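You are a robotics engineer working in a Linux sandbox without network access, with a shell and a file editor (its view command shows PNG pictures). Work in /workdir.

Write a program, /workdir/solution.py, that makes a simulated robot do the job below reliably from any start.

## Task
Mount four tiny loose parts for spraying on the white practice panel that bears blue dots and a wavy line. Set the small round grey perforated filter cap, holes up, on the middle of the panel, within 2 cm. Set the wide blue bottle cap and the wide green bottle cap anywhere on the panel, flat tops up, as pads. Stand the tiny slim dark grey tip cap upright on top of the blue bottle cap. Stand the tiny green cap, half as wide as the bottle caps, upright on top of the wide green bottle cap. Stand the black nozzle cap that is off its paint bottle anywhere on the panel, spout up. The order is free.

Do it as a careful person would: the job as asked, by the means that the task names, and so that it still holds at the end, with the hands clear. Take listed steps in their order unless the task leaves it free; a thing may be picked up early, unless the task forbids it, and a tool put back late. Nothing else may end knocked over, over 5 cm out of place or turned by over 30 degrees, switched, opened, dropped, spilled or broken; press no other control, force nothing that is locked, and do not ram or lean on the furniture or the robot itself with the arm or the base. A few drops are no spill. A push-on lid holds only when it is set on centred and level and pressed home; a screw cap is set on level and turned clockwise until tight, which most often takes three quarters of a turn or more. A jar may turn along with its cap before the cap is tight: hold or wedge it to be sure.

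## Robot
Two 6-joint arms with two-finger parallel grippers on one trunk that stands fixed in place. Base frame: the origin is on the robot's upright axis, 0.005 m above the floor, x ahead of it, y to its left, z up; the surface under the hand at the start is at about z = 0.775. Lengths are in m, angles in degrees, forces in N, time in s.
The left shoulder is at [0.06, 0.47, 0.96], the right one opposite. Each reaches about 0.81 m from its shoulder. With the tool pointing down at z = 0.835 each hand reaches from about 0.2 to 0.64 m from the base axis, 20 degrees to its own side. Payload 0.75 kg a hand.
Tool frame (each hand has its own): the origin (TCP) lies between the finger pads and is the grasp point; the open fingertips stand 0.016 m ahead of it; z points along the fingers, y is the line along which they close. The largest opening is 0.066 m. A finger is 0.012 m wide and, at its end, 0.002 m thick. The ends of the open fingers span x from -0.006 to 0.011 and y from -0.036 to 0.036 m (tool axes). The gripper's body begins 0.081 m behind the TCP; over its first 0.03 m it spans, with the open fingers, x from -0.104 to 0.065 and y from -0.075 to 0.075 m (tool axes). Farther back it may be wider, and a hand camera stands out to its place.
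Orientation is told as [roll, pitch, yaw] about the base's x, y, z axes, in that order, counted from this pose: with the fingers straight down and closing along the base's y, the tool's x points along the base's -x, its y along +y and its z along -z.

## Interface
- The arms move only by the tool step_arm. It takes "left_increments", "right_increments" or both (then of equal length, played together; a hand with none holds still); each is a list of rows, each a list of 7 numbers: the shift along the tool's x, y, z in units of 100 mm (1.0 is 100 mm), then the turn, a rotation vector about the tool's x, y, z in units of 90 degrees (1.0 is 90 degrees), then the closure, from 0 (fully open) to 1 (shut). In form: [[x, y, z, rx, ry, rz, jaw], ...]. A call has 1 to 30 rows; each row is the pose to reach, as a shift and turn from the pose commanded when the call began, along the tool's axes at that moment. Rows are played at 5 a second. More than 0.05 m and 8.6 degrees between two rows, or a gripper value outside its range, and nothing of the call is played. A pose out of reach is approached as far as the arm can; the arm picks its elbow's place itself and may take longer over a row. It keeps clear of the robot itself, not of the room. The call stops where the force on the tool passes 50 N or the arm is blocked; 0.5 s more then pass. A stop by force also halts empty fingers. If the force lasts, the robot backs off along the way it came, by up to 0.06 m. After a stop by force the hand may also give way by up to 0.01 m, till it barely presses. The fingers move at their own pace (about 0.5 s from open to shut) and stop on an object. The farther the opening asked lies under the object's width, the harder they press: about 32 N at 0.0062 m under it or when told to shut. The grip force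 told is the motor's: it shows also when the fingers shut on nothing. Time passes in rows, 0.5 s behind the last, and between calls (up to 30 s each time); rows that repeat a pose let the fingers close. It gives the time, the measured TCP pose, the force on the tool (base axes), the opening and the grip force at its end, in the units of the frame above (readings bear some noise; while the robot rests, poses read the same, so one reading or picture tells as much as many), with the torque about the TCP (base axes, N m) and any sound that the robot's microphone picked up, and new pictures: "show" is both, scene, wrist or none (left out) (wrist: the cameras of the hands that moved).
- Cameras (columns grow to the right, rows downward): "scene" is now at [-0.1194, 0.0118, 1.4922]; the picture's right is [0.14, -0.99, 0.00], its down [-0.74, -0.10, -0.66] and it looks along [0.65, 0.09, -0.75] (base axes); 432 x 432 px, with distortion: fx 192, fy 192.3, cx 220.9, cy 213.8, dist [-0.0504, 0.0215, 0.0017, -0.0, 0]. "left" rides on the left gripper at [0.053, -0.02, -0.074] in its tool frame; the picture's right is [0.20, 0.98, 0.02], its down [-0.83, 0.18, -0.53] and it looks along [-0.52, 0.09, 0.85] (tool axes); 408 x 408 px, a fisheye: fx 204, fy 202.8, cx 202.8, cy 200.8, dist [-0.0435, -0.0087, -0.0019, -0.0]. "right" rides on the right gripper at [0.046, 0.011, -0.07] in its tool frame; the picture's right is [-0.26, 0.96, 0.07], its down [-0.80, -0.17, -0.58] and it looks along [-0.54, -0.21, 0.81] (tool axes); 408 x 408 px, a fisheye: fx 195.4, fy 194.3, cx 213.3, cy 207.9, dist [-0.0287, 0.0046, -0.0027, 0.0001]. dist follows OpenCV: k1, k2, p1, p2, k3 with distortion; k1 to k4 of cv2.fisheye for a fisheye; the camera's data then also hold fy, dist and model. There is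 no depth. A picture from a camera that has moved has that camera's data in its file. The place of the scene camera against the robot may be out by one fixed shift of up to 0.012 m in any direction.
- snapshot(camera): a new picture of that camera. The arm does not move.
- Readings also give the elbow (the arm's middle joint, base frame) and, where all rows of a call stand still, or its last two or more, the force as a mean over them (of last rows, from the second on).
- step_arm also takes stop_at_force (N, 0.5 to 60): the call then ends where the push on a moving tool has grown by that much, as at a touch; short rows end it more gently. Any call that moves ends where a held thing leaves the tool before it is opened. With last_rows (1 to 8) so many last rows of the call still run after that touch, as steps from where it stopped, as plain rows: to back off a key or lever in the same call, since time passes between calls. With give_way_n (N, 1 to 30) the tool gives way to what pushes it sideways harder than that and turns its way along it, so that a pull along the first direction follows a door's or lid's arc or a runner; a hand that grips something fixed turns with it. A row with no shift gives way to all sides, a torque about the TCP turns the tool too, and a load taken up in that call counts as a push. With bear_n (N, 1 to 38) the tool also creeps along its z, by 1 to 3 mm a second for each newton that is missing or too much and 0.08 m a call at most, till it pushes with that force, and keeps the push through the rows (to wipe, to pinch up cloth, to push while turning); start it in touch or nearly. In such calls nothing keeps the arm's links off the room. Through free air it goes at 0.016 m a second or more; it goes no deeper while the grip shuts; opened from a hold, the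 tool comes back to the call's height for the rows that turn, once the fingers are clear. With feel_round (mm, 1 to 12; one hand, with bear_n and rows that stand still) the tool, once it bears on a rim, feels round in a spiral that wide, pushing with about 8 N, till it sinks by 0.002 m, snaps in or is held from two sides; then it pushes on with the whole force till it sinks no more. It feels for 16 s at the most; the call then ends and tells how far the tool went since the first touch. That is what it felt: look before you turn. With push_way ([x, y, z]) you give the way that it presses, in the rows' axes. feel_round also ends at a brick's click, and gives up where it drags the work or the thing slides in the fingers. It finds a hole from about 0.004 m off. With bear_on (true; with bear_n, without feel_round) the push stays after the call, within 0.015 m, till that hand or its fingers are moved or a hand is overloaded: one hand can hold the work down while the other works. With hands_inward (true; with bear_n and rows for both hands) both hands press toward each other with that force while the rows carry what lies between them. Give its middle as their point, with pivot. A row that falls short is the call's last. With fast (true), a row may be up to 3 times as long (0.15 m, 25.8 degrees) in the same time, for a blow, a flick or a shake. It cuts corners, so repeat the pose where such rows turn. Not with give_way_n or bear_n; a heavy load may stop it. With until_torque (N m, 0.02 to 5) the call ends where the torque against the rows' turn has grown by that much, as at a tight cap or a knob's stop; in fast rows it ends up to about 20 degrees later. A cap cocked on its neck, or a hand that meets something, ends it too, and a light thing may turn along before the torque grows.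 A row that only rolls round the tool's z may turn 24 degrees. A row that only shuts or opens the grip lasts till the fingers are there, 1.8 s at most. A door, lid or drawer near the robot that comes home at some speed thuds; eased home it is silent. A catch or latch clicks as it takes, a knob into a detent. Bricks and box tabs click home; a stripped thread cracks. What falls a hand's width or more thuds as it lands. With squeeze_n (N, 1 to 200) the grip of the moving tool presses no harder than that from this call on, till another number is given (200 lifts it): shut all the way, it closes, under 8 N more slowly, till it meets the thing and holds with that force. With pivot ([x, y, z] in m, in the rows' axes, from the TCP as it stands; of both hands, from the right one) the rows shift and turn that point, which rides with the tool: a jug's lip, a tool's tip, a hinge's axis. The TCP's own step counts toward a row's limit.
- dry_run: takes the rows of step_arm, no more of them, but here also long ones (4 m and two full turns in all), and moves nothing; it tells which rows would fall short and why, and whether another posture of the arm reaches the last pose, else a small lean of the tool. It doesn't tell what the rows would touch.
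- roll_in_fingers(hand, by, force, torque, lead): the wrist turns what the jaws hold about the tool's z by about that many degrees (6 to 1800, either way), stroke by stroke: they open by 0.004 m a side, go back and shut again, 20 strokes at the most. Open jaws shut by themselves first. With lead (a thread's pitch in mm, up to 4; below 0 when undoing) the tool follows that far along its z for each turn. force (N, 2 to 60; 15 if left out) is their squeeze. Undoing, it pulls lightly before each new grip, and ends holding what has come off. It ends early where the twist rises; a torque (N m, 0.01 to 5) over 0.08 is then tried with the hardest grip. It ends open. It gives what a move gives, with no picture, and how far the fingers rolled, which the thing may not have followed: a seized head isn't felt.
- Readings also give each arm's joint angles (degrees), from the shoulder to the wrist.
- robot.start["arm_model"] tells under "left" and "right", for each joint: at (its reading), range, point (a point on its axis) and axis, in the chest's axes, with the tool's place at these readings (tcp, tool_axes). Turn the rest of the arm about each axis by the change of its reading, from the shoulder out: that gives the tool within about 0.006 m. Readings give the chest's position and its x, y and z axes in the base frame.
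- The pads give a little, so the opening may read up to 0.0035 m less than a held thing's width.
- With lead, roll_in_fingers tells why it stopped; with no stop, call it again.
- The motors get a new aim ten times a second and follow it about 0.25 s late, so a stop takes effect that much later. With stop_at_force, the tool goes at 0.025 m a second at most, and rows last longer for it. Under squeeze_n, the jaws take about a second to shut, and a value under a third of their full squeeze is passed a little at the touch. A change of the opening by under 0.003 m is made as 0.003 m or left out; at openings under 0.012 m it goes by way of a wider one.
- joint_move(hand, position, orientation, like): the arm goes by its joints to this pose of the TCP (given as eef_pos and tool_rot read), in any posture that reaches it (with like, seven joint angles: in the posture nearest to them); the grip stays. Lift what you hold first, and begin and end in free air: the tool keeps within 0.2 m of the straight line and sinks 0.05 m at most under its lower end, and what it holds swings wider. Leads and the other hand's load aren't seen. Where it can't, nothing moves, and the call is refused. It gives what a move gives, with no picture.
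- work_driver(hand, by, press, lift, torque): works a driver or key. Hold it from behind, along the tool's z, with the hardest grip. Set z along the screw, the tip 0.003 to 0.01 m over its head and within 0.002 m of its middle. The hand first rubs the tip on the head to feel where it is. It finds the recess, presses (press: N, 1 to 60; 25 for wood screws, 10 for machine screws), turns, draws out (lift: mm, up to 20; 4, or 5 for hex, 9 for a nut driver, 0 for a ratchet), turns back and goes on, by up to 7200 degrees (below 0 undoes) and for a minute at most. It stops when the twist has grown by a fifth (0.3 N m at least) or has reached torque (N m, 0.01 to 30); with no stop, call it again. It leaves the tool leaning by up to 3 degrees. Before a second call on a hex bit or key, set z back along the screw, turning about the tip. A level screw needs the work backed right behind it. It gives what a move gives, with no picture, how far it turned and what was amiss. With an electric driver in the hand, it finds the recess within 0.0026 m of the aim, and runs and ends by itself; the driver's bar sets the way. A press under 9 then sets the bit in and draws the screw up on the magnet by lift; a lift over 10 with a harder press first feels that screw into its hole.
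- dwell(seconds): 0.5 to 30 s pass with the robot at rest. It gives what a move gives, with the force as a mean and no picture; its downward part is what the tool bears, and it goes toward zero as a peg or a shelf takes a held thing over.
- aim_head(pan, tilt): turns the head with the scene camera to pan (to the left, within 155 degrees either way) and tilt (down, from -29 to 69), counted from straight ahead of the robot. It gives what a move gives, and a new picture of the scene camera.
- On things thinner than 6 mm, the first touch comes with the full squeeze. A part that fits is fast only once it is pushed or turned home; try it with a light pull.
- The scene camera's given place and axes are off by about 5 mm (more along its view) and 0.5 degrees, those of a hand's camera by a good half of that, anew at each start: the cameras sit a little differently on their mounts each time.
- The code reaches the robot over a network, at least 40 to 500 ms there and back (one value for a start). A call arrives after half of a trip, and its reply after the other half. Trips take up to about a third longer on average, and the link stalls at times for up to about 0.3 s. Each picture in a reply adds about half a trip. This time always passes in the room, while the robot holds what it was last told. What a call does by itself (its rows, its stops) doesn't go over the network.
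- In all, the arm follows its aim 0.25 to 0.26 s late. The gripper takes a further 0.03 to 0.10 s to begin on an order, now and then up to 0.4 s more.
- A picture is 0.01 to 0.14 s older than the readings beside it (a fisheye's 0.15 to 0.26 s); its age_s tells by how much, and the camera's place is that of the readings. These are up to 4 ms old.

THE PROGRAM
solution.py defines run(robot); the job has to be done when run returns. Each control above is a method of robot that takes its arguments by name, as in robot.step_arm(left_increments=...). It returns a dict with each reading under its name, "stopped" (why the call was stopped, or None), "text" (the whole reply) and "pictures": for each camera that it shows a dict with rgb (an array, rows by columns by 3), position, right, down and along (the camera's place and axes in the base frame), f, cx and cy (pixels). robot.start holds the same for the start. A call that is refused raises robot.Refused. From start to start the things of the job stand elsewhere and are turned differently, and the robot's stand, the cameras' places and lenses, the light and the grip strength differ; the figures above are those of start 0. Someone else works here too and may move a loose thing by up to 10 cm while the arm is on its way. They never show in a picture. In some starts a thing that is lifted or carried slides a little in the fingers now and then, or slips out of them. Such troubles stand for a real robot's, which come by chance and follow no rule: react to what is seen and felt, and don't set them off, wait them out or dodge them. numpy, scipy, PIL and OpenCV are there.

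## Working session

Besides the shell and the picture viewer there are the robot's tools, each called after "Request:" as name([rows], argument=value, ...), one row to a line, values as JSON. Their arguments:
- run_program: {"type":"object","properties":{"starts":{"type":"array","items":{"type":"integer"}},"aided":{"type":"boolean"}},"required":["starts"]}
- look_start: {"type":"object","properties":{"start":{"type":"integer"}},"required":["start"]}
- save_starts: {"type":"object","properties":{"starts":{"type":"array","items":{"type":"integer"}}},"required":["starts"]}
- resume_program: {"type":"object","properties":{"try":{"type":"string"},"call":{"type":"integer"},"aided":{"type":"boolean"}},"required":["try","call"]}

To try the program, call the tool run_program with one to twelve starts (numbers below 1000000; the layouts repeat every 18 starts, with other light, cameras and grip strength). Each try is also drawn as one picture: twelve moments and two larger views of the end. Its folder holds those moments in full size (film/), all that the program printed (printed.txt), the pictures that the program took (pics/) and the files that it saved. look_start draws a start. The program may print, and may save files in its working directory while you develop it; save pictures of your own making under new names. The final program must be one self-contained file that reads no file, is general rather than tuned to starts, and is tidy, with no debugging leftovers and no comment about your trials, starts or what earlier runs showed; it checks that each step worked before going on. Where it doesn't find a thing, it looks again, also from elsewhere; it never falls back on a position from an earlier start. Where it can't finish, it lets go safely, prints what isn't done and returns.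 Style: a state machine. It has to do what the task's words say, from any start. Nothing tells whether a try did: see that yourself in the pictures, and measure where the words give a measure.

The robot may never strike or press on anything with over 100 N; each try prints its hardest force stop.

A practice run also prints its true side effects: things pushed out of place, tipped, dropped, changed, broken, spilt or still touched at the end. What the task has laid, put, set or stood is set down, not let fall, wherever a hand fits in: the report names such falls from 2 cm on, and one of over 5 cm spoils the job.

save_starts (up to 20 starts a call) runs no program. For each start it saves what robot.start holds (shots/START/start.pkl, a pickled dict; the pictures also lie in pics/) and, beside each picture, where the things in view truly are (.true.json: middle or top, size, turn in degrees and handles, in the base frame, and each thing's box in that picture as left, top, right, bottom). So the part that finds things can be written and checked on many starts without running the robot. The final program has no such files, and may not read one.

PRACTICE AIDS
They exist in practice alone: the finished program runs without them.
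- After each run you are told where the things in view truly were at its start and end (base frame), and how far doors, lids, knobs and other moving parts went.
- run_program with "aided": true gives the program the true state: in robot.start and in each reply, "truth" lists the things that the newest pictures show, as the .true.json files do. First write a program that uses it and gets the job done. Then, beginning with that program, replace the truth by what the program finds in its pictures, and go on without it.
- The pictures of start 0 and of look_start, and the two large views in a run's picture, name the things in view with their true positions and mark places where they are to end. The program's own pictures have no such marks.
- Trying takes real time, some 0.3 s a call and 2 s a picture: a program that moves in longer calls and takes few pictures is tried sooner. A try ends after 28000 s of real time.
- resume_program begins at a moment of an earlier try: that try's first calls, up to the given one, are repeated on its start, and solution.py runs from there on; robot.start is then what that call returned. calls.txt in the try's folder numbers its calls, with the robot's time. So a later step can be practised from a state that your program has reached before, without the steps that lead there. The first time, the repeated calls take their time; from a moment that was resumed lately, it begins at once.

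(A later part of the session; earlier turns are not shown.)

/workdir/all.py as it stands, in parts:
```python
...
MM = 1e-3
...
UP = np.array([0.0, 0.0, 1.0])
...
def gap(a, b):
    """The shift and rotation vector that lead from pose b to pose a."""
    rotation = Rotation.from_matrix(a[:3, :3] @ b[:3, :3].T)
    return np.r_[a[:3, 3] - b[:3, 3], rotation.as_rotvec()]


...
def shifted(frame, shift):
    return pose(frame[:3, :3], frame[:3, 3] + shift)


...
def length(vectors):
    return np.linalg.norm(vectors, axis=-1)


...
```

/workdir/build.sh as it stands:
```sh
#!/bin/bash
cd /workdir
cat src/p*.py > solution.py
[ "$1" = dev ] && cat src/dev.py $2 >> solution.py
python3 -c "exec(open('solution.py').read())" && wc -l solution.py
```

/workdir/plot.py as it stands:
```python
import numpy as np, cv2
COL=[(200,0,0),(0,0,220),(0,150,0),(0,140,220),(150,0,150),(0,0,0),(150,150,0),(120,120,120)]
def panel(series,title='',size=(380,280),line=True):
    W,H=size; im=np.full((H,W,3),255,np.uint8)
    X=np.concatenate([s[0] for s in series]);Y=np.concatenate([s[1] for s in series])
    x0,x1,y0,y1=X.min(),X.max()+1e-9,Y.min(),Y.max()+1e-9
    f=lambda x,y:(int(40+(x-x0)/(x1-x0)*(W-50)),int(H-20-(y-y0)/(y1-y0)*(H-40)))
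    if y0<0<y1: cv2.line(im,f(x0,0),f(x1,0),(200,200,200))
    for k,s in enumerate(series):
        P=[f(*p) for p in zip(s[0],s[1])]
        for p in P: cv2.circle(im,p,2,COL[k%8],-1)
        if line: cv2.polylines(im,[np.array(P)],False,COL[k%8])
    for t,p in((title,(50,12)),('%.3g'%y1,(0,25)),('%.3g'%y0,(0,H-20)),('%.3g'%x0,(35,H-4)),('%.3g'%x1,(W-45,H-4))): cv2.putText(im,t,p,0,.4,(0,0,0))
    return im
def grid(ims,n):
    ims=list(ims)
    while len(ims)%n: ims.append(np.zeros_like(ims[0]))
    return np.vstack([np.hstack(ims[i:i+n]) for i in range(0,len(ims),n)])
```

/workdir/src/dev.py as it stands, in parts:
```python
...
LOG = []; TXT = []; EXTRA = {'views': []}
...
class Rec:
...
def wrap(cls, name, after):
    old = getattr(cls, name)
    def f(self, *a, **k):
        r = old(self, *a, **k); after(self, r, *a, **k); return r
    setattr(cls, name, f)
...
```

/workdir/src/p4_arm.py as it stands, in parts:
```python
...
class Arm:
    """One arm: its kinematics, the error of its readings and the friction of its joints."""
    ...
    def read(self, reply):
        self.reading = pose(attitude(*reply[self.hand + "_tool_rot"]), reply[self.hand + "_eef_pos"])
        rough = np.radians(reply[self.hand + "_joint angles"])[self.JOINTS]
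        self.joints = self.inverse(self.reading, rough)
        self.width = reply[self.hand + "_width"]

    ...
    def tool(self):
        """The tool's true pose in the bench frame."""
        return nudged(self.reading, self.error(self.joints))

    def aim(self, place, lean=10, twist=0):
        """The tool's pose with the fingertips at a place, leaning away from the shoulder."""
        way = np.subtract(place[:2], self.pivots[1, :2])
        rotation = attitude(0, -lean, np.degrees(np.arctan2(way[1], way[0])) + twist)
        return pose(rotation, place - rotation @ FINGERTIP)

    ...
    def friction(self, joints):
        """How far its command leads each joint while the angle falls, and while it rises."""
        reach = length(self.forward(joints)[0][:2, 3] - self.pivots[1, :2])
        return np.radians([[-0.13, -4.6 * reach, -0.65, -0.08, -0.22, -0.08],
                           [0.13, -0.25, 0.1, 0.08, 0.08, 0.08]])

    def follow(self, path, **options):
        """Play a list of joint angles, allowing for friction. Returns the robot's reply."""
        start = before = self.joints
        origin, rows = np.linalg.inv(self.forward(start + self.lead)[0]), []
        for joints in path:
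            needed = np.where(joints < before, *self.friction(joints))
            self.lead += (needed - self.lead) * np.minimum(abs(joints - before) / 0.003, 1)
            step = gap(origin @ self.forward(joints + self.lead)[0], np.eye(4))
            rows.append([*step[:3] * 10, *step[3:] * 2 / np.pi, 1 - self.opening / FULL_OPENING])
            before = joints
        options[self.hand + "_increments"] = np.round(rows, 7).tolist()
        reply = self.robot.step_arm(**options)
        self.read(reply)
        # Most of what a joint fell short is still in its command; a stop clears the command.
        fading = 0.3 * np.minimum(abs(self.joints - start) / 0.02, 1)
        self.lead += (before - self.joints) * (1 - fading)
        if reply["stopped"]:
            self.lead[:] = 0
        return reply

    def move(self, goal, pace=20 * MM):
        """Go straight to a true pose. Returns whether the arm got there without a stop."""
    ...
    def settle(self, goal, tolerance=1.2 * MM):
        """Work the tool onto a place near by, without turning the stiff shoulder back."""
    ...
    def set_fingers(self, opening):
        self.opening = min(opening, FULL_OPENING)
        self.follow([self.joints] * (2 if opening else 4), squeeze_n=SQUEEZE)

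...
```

```bash
cd /workdir; cat > b3.py <<'E'
from load import *
np.set_printoptions(precision=1)
D=[x for f in sorted(glob.glob('runs/%s*/log.pkl'%sys.argv[1])) for x in pickle.load(open(f,'rb'))]
F=np.array([e[0] for j,e in D]);print('first',F.mean(0),F.std(0),F.min(0),F.max(0))
print('n',[len(e)-1-j for j,e in D]);print('final',np.array([length(e[-1-j]) for j,e in D]));print('jaw',np.array([e[-1]-e[-2] for j,e in D if j]).T)
for j,e in sorted(D,key=lambda d:-len(d[1]))[:6]:print(*e)
E
python3 b3.py 011
```

```text
first [ 0.1 -0.1  0.4] [0.5 0.5 0.9] [-1.4 -1.2 -1.5] [1.2 1.  2.1]
n [7, 0, 0, 2, 0, 0, 1, 0, 0, 0, 1, 2, 0, 0, 8, 0, 1, 3, 0, 1, 0, 1, 2, 2, 0, 0, 0, 2, 0, 0, 1, 0, 2, 2, 1, 1, 0, 0, 1, 0, 1, 0, 8, 1, 0, 0, 4, 0, 1, 0, 8, 1, 1, 0, 0, 0]
final [1.  0.6 1.  0.7 0.6 0.7 0.8 0.7 0.5 0.8 0.8 1.2 0.7 0.3 1.3 1.  0.6 1.2 1.1 0.9 0.9 1.1 1.  1.  0.8 1.  0.4 1.1 0.4 0.7 0.8 0.4 1.1 0.3 0.9 0.6 0.9 0.9 1.1 0.6 1.1 0.3 1.9 1.  0.6 0.3 0.6 0.7 0.9
 0.3 1.8 0.8 0.7 0.3 1.1 1.1]
jaw [[ 0.5  0.4 -0.2 -0.5 -1.8  0.3 -0.6 -1.5 -0.1 -1.2 -0.8 -1.6 -0.  -0.2  0.   0.9 -1.  -0.8  1.3 -0.7]
 [ 2.   1.1  0.8  1.   0.3 -1.4  0.8  1.1 -0.2 -0.2  1.   0.5 -0.9  0.1  0.2  0.1 -0.1  0.8  1.2  0.2]
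 [ 0.3 -0.5 -1.  -3.1 -2.5  0.6 -1.4 -4.3  0.2 -3.5 -2.2 -4.4 -1.5 -2.3 -0.1  3.  -3.  -2.5 -0.1 -2.4]]
[-0.8  0.4 -1.5] [-0.2  0.3 -1.9] [-0.1  0.2 -1.8] [-0.1  0.2 -1.8] [-0.1  0.2 -1.8] [-0.1  0.2 -1.8] [-0.1  0.2 -1.8] [-0.1  0.2 -1.8] [ 0.4  0.4 -1.1] [ 0.7 -0.9 -0.5]
[-1.4  0.3 -1.3] [ 0.2 -0.2 -2. ] [ 0.1 -0.2 -2. ] [ 0.1 -0.2 -2. ] [-0.1 -0.2 -2.1] [-0.1 -0.2 -2.1] [-0.1 -0.2 -2.1] [ 0.1  0.5 -1.6] [ 0.1  0.6 -1.7] [0.9 0.7 1.3]
[-1.  -1.1 -0.2] [-0.9 -1.3 -1.6] [-1.  -1.3 -1.5] [-1.1 -1.3 -1.1] [-1.1 -1.3 -1.1] [-1.1 -1.3 -1.1] [-1.1 -1.2 -1.1] [-0.7 -0.3 -0.6] [-0.2  1.7 -0.3]
[-0.   0.4 -1.2] [-0.5 -0.2 -1.7] [-0.5 -0.3 -1.6] [-0.4 -0.3 -1.6] [-0.5  0.7 -1.7] [-0.5  0.7 -1.7] [-0.4  0.6 -1.6] [-0.5  0.7 -1.6] [-0.5  0.7 -1.6]
[ 0.1 -0.6  1.7] [ 0.2 -1.1  0.4] [ 0.2 -1.1  0.4] [-0.7 -0.9 -0.2] [-1.3 -0.1 -1.6]
[ 0.4 -0.5  1.6] [ 0.4 -0.5  1.5] [0.3 0.1 1.2] [0.3 0.1 1.2] [-0.5  0.4  0.1]
```

```bash
cd /workdir && python3 - <<'E'
s=open('src/p4_arm.py').read()
s=s.replace('''            needed = np.where(joints < before, *self.friction(joints))
            self.lead += (needed - self.lead) * np.minimum(abs(joints - before) / 0.003, 1)
''','''            travel, friction = joints - before, self.friction(joints)
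            lack = np.where(travel < 0, *friction) - self.lead
            self.lead += lack * np.minimum(abs(travel) / np.where(lack * travel > 0, 0.003, 0.02), 1)
            if not travel.any():
                self.lead = friction.mean(0)
''')
open('src/p4_arm.py','w').write(s)
E
cat > probe1.py <<'E'

def run(robot):
    a=Arm(Rec(robot),'right');b=Arm(Rec(robot),'left');t0=time.time();b.move(b.aim(np.array([.3,.4,.21]),0));out=[]
    rng=np.random.default_rng();E=[]
    wrap(Arm,'follow',lambda s,r,*x,**k:E.append(a.tool()))
    for k in range(15):
        p=np.array([rng.uniform(.27,.47),rng.uniform(-.3,.02),.08]);g=a.aim(p,np.clip((length(p[:2]-[.06,-.47])-.5)*220,0,40))
        a.opening=.066;a.move(shifted(g,.045*UP));a.follow([a.joints]);a.opening=.04;a.move(shifted(g,.02*UP),8*MM);a.follow([a.joints]);E.clear();a.move(g,6*MM);a.settle(g)
        n=len(E)
        if k%3==1:a.follow([a.joints])
        if k%3==2:a.read(robot.dwell(seconds=1));E.append(a.tool())
        a.set_fingers(0.02)
        out.append((k%3,n,[gap(e,g)[:3]@np.c_[np.cross(g[:3,1],UP),g[:3,1],UP]*1000 for e in E]))
    pickle.dump(out,open('log.pkl','wb'));print(time.time()-t0)
E
./build.sh dev probe1.py
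```

```text
935 solution.py
```

Request:
run_program(starts=[0,1], aided=true)

```text
start 0: the program ran to its end; ended at 150 s after 114 calls; force stops 0; side effects: none; picture: runs/012_start0/film.png
truly, at the start (base frame, m): filter cap middle [0.402, -0.083, 0.779], turned -165.0 degrees; practice panel middle [0.39, 0.031, 0.777], turned 138.0 degrees; bottle cap middle [0.51, -0.177, 0.783], turned -94.0 degrees; bottle cap middle [0.53, 0.223, 0.783], turned -105.0 degrees; small tip cap middle [0.464, -0.203, 0.785], turned -40.0 degrees; spare green cap middle [0.403, 0.286, 0.782], turned 101.0 degrees; nozzle cap middle [0.465, 0.215, 0.792], turned -88.0 degrees; mixing cup middle [0.656, 0.347, 0.795], turned -53.0 degrees; used cotton swab middle [0.668, 0.139, 0.777], turned -89.0 degrees; air hose middle [0.682, 0.04, 0.784]
truly, at the end (base frame, m): filter cap middle [0.402, -0.083, 0.779], turned -165.0 degrees; practice panel middle [0.39, 0.031, 0.777], turned 138.0 degrees; bottle cap middle [0.51, -0.177, 0.783], turned -94.0 degrees; bottle cap middle [0.53, 0.223, 0.783], turned -105.0 degrees; small tip cap middle [0.464, -0.203, 0.785], turned -40.0 degrees; spare green cap middle [0.403, 0.286, 0.782], turned 101.0 degrees; nozzle cap middle [0.465, 0.215, 0.792], turned -88.0 degrees; airbrush needle stop middle [0.606, -0.35, 0.781], turned to 0.0 degrees (shut 0.0, open 360.0); mixing cup middle [0.656, 0.347, 0.795], turned -53.0 degrees; measuring jug middle [0.673, 0.449, 0.833], turned -127.0 degrees; kitchen roll middle [0.656, 0.608, 0.9], turned 137.0 degrees; air hose middle [0.682, 0.04, 0.784]
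truly, parts that move: airbrush needle stop turns from 0 (shut) to 360 (open) degrees: 0 at the start, 0 to 0 on the way, 0 at the end
107.09418201446533

start 1: the program ran to its end; ended at 188 s after 113 calls; force stops 0; side effects: none; picture: runs/012_start1/film.png
truly, at the start (base frame, m): filter cap middle [0.353, -0.212, 0.791], turned 47.0 degrees; practice panel middle [0.274, -0.052, 0.789], turned 74.0 degrees; bottle cap middle [0.473, -0.211, 0.795], turned -66.0 degrees; bottle cap middle [0.463, 0.182, 0.795], turned -94.0 degrees; small tip cap middle [0.379, -0.326, 0.797], turned -22.0 degrees; spare green cap middle [0.281, 0.124, 0.794], turned 111.0 degrees; nozzle cap middle [0.394, 0.17, 0.804], turned -104.0 degrees; airbrush needle stop middle [0.577, -0.381, 0.793], turned to 0.0 degrees (shut 0.0, open 360.0); used cotton swab middle [0.606, 0.11, 0.789], turned -85.0 degrees; air hose middle [0.611, 0.016, 0.796]; airbrush middle [0.572, -0.446, 0.796], turned -83.0 degrees; nozzle cap middle [0.711, -0.423, 0.927], turned -89.0 degrees
truly, at the end (base frame, m): filter cap middle [0.353, -0.212, 0.791], turned 47.0 degrees; practice panel middle [0.274, -0.052, 0.789], turned 74.0 degrees; bottle cap middle [0.473, -0.211, 0.795], turned -66.0 degrees; bottle cap middle [0.463, 0.182, 0.795], turned -94.0 degrees; small tip cap middle [0.379, -0.326, 0.797], turned -22.0 degrees; spare green cap middle [0.281, 0.124, 0.794], turned 111.0 degrees; nozzle cap middle [0.394, 0.17, 0.804], turned -104.0 degrees; airbrush needle stop middle [0.577, -0.381, 0.793], turned to 0.0 degrees (shut 0.0, open 360.0); airbrush air button middle [0.599, -0.434, 0.797], slid to -0.0 (shut 0.0, open 0.002); airbrush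 middle [0.572, -0.446, 0.796], turned -83.0 degrees; mixing cup middle [0.58, 0.319, 0.807], turned -74.0 degrees; air hose middle [0.611, 0.016, 0.796]; detail brush middle [0.649, -0.457, 0.79], turned 170.0 degrees; paper towel middle [0.731, -0.203, 0.789], its own corners [[0.694, -0.089, 0.792], [0.65, -0.292, 0.794], [0.768, -0.317, 0.793], [0.81, -0.116, 0.797]], 100% lying open; round squeeze bottle middle [0.711, -0.423, 0.852], turned -89.0 degrees; nozzle cap middle [0.711, -0.423, 0.927], turned -89.0 degrees
truly, parts that move: airbrush needle stop turns from 0 (shut) to 360 (open) degrees: 0 at the start, 0 to 0 on the way, 0 at the end; airbrush air button slides from 0 (shut) to 2 (open) mm: -0 at the start, -0 to -0 on the way, -0 at the end
132.01342129707336
```

```bash
cd /workdir; cat > b3.py <<'E'
from load import *
np.set_printoptions(precision=1)
D=[x for f in sorted(glob.glob('runs/%s*/log.pkl'%sys.argv[1])) for x in pickle.load(open(f,'rb'))]
F=np.array([e[0] for j,n,e in D]);print('first',F.mean(0),F.std(0),F.min(0),F.max(0))
print('n',[n-1 for j,n,e in D])
for j,n,e in sorted(D,key=lambda d:d[0]):print(j,n-1,e[n-1],*np.diff(e[n-1:],axis=0))
E
python3 b3.py 012
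```

```text
first [ 0.2 -0.   0.7] [0.5 0.5 1. ] [-1.3 -0.9 -2. ] [1.2 0.9 2.2]
n [4, 0, 1, 0, 0, 0, 3, 1, 1, 0, 1, 1, 1, 0, 0, 3, 0, 0, 0, 1, 1, 0, 0, 1, 0, 0, 1, 3, 1, 1]
0 4 [-0.3 -0.7 -0.5] [-0.  -0.3  0. ]
0 0 [0.3 0.2 0.8] [ 0.   0.1 -0.4]
0 3 [ 0.1  0.4 -0.7] [-0.3 -0.3  0. ]
0 0 [ 0.7 -0.6 -0.2] [-0.2 -0.3 -0.7]
0 1 [-0.2 -0.  -0. ] [-0.1 -0.2  0. ]
0 3 [ 0.4  0.5 -0.9] [-0.2 -0.4 -0.1]
0 0 [ 0.  -0.9 -0.1] [-0.2  0.6 -0.9]
0 0 [ 0.3 -0.5 -0.4] [ 0.1  0.1 -0.1]
0 0 [ 0.9 -0.4  0.4] [-0.6 -0.4  0.5]
0 3 [ 0.2  0.3 -0.1] [-0.1  0.1  0.2]
1 0 [-0.1 -0.2  0.8] [ 0.5 -0.4 -0.2] [ 0.3 -0.8  0.2]
1 0 [ 0.4  0.9 -0.1] [-0.  -0.1 -0.2] [0. 0. 0.]
1 1 [ 0.3  0.9 -0.2] [-0.  -0.1  0. ] [-0.2  0.8  0.2]
1 1 [ 0.9 -0.1  0.2] [-0.6 -0.3 -0.4] [-1.2  0.5 -0.1]
1 0 [0.2 0.  0. ] [-1.3  0.1 -0.1] [0.2 0.  0.1]
1 0 [ 0.  -0.1  0.2] [ 0.5  0.1 -0.2] [ 0.8  0.2 -0.1]
1 1 [-0.2  0.1 -0.9] [ 0.   0.  -0.4] [-0.3  0.1  0. ]
1 0 [0.4 0.6 0.1] [ 0.1 -0.1 -0.2] [-0.  -0.3  0. ]
1 0 [ 0.5 -0.4  1. ] [0.1 0.1 0. ] [0. 0. 0.]
1 1 [-0.3  0.3  0.2] [-0.6  0.7 -0.3] [0. 0. 0.]
2 1 [-0.  -0.3 -0.4] [0. 0. 0.] [-0.1 -0.4 -0.2]
2 0 [ 0.4 -0.1  1.1] [ 0.   0.  -0.1] [-0.8  0.4 -0.6]
2 1 [ 0.2  0.4 -0.4] [-0.1  0.1 -0.1] [0.1 0.1 0. ]
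2 1 [-0.2  0.2  0.5] [0. 0. 0.] [-0.5 -0.5 -0.1]
2 0 [0.1 0.  0.9] [0. 0. 0.] [-0.7  0.  -1.1]
2 0 [ 0.1  0.5 -0.4] [0. 0. 0.] [0.  0.6 0. ]
2 1 [-0.3 -0.4 -0.6] [0.1 0.1 0. ] [-0.   0.5  0. ]
2 1 [ 0.4  0.1 -0.1] [-0.1  0.  -0.3] [-0.7  0.3 -0.1]
2 1 [0.5 0.2 0.7] [0. 0. 0.] [-0.4 -0.2  0.1]
2 1 [0.3 0.2 0.5] [ 0.   0.  -0.1] [0.1 0.5 0. ]
```

```bash
cd /workdir
cat > pics.py <<'E'
import sys,pickle,cv2,numpy as np
from plot import grid
ims=[]
for a in sys.argv[1:]:
    d,cs=a.split(':');L,X=pickle.load(open('runs/%s/log.pkl'%d,'rb'))
    for c in cs.split(','):
        for h,p in L[int(c)][2]['pictures'].items():
            im=p['rgb'][..., :3].copy();cv2.putText(im,d[-3:]+':'+c,(2,14),0,.5,(255,255,0));ims.append(im[:330])
cv2.imwrite('v/a.png',grid(ims,4)[...,::-1])
E
grep -h -E "APPROACH|look|fingers" runs/009_start0/dev.txt | sed 's/  */ /g; s/\[ /[/g; s/ \]/]/g; s/ le .*\] w / w /; s/| pa.*//' | awk '/APP/{n++} n>=3' | cut -c1-140; python3 pics.py 009_start0:60,63,69,81,84,124,142,145,165,168,170,160
```

```text
APPROACH t=212 green bottle cap left 0 0 0
 look 95 667 w 66.1 tips [533.2 222.8 64.] | bo [530. 223.] foot 775.0 tilt 0
 look 97 411 w 52.0 tips [529.3 221.4 26.6] | bo [530. 223.] foot 775.0 tilt 0
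 fingers 101 0.0 -> 32.8 5.4
 look 102 291 w 32.8 tips [530.5 219.9 11.6] | bo [529. 222.] foot 775.0 tilt 0
 look 105 459 w 32.8 tips [372.9 77.2 55.2] | bo [372. 79.] foot 819.0 tilt 0
 look 107 270 w 32.8 tips [369.5 76.7 24.9] | bo [369. 79.] foot 788.0 tilt 0
 look 111 218 w 32.8 tips [371.4 78.5 15.3] | bo [371. 81.] foot 779.0 tilt 0
 fingers 112 50.8 -> 50.8 0.0
 look 114 585 w 50.8 tips [371.2 78.8 69.9] | bo [371. 81.] foot 778.0 tilt 0
APPROACH t=267 tiny green cap left 0 0 0
 look 116 873 w 65.9 tips [400.4 284.1 58.] | sm [403. 286.] foot 775.0 tilt 0
 look 118 487 w 36.0 tips [403.7 287.8 28.5] | sm [403. 286.] foot 775.0 tilt 0
 fingers 122 0.0 -> 16.7 5.7
 look 123 282 w 16.7 tips [402.3 283.5 5.4] | sm [402. 284.] foot 775.0 tilt 0
 look 126 404 w 16.7 tips [370.2 82.2 47.8] | bo [371. 81.] foot 778.0 tilt 0 | sm [370. 83.] foot 818.0 tilt 0
 look 128 346 w 16.7 tips [369.3 80.2 33.9] | bo [371. 81.] foot 778.0 tilt 0 | sm [369. 81.] foot 804.0 tilt 0
 look 130 310 w 16.7 tips [370. 80.8 24.2] | bo [371. 81.] foot 778.0 tilt 0 | sm [370. 82.] foot 794.0 tilt 0
 fingers 131 34.7 -> 34.7 0.0
 look 133 567 w 34.7 tips [370.3 79.2 82.5] | bo [371. 81.] foot 778.0 tilt 0 | sm [370. 82.] foot 794.0 tilt 0
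APPROACH t=308 nozzle cap left 0 0 -45
 look 135 725 w 65.9 tips [466.6 215.7 61.2] | no [465. 215.] foot 775.0 tilt 0
 look 137 428 w 41.8 tips [461.9 215.4 28.9] | no [465. 215.] foot 775.0 tilt 0
 fingers 141 0.0 -> 23.4 7.5
 look 142 272 w 23.4 tips [460.1 216.8 6.1] | no [465. 215.] foot 775.0 tilt 0
 look 145 228 w 23.2 tips [336.6 51.1 47.3] | no [335. 45.] foot 816.0 tilt 2
 look 147 97 w 23.2 tips [338. 46.5 20.5] | no [337. 41.] foot 789.0 tilt 1
 look 151 64 w 23.2 tips [337.2 48.7 8.9] | no [336. 43.] foot 778.0 tilt 0
 fingers 152 41.2 -> 41.2 0.0
 look 154 412 w 41.2 tips [338.6 49. 64.] | no [336. 43.] foot 778.0 tilt 0
APPROACH t=353 tip cap right 10 0 0
 look 158 671 w 65.9 tips [466.9 -204.4 66.] | tip [464. -203.] foot 775.0 tilt 0
 look 160 302 w 29.9 tips [458.9 -203.9 29.6] | tip [464. -203.] foot 775.0 tilt 0
 fingers 164 0.0 -> 6.8 22.1
 look 165 217 w 6.8 tips [462.8 -205.1 11.5] | tip [464. -204.] foot 775.0 tilt 0
 look 168 302 w 6.8 tips [407.7 -22.1 49.1] | bo [409. -20.] foot 778.0 tilt 0 | tip [408. -20.] foot 813.0 tilt 1
 look 170 241 w 6.8 tips [409.7 -20.4 41.5] | bo [409. -20.] foot 778.0 tilt 0 | tip [410. -19.] foot 805.0 tilt 0
 look 174 191 w 6.8 tips [411.3 -20.9 30.8] | bo [409. -20.] foot 778.0 tilt 0 | tip [412. -19.] foot 794.0 tilt 1
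 fingers 175 24.8 -> 24.8 0.2
 look 177 500 w 24.8 tips [411.2 -21.2 92.2] | bo [409. -20.] foot 778.0 tilt 0 | tip [412. -19.] foot 794.0 tilt 0
```

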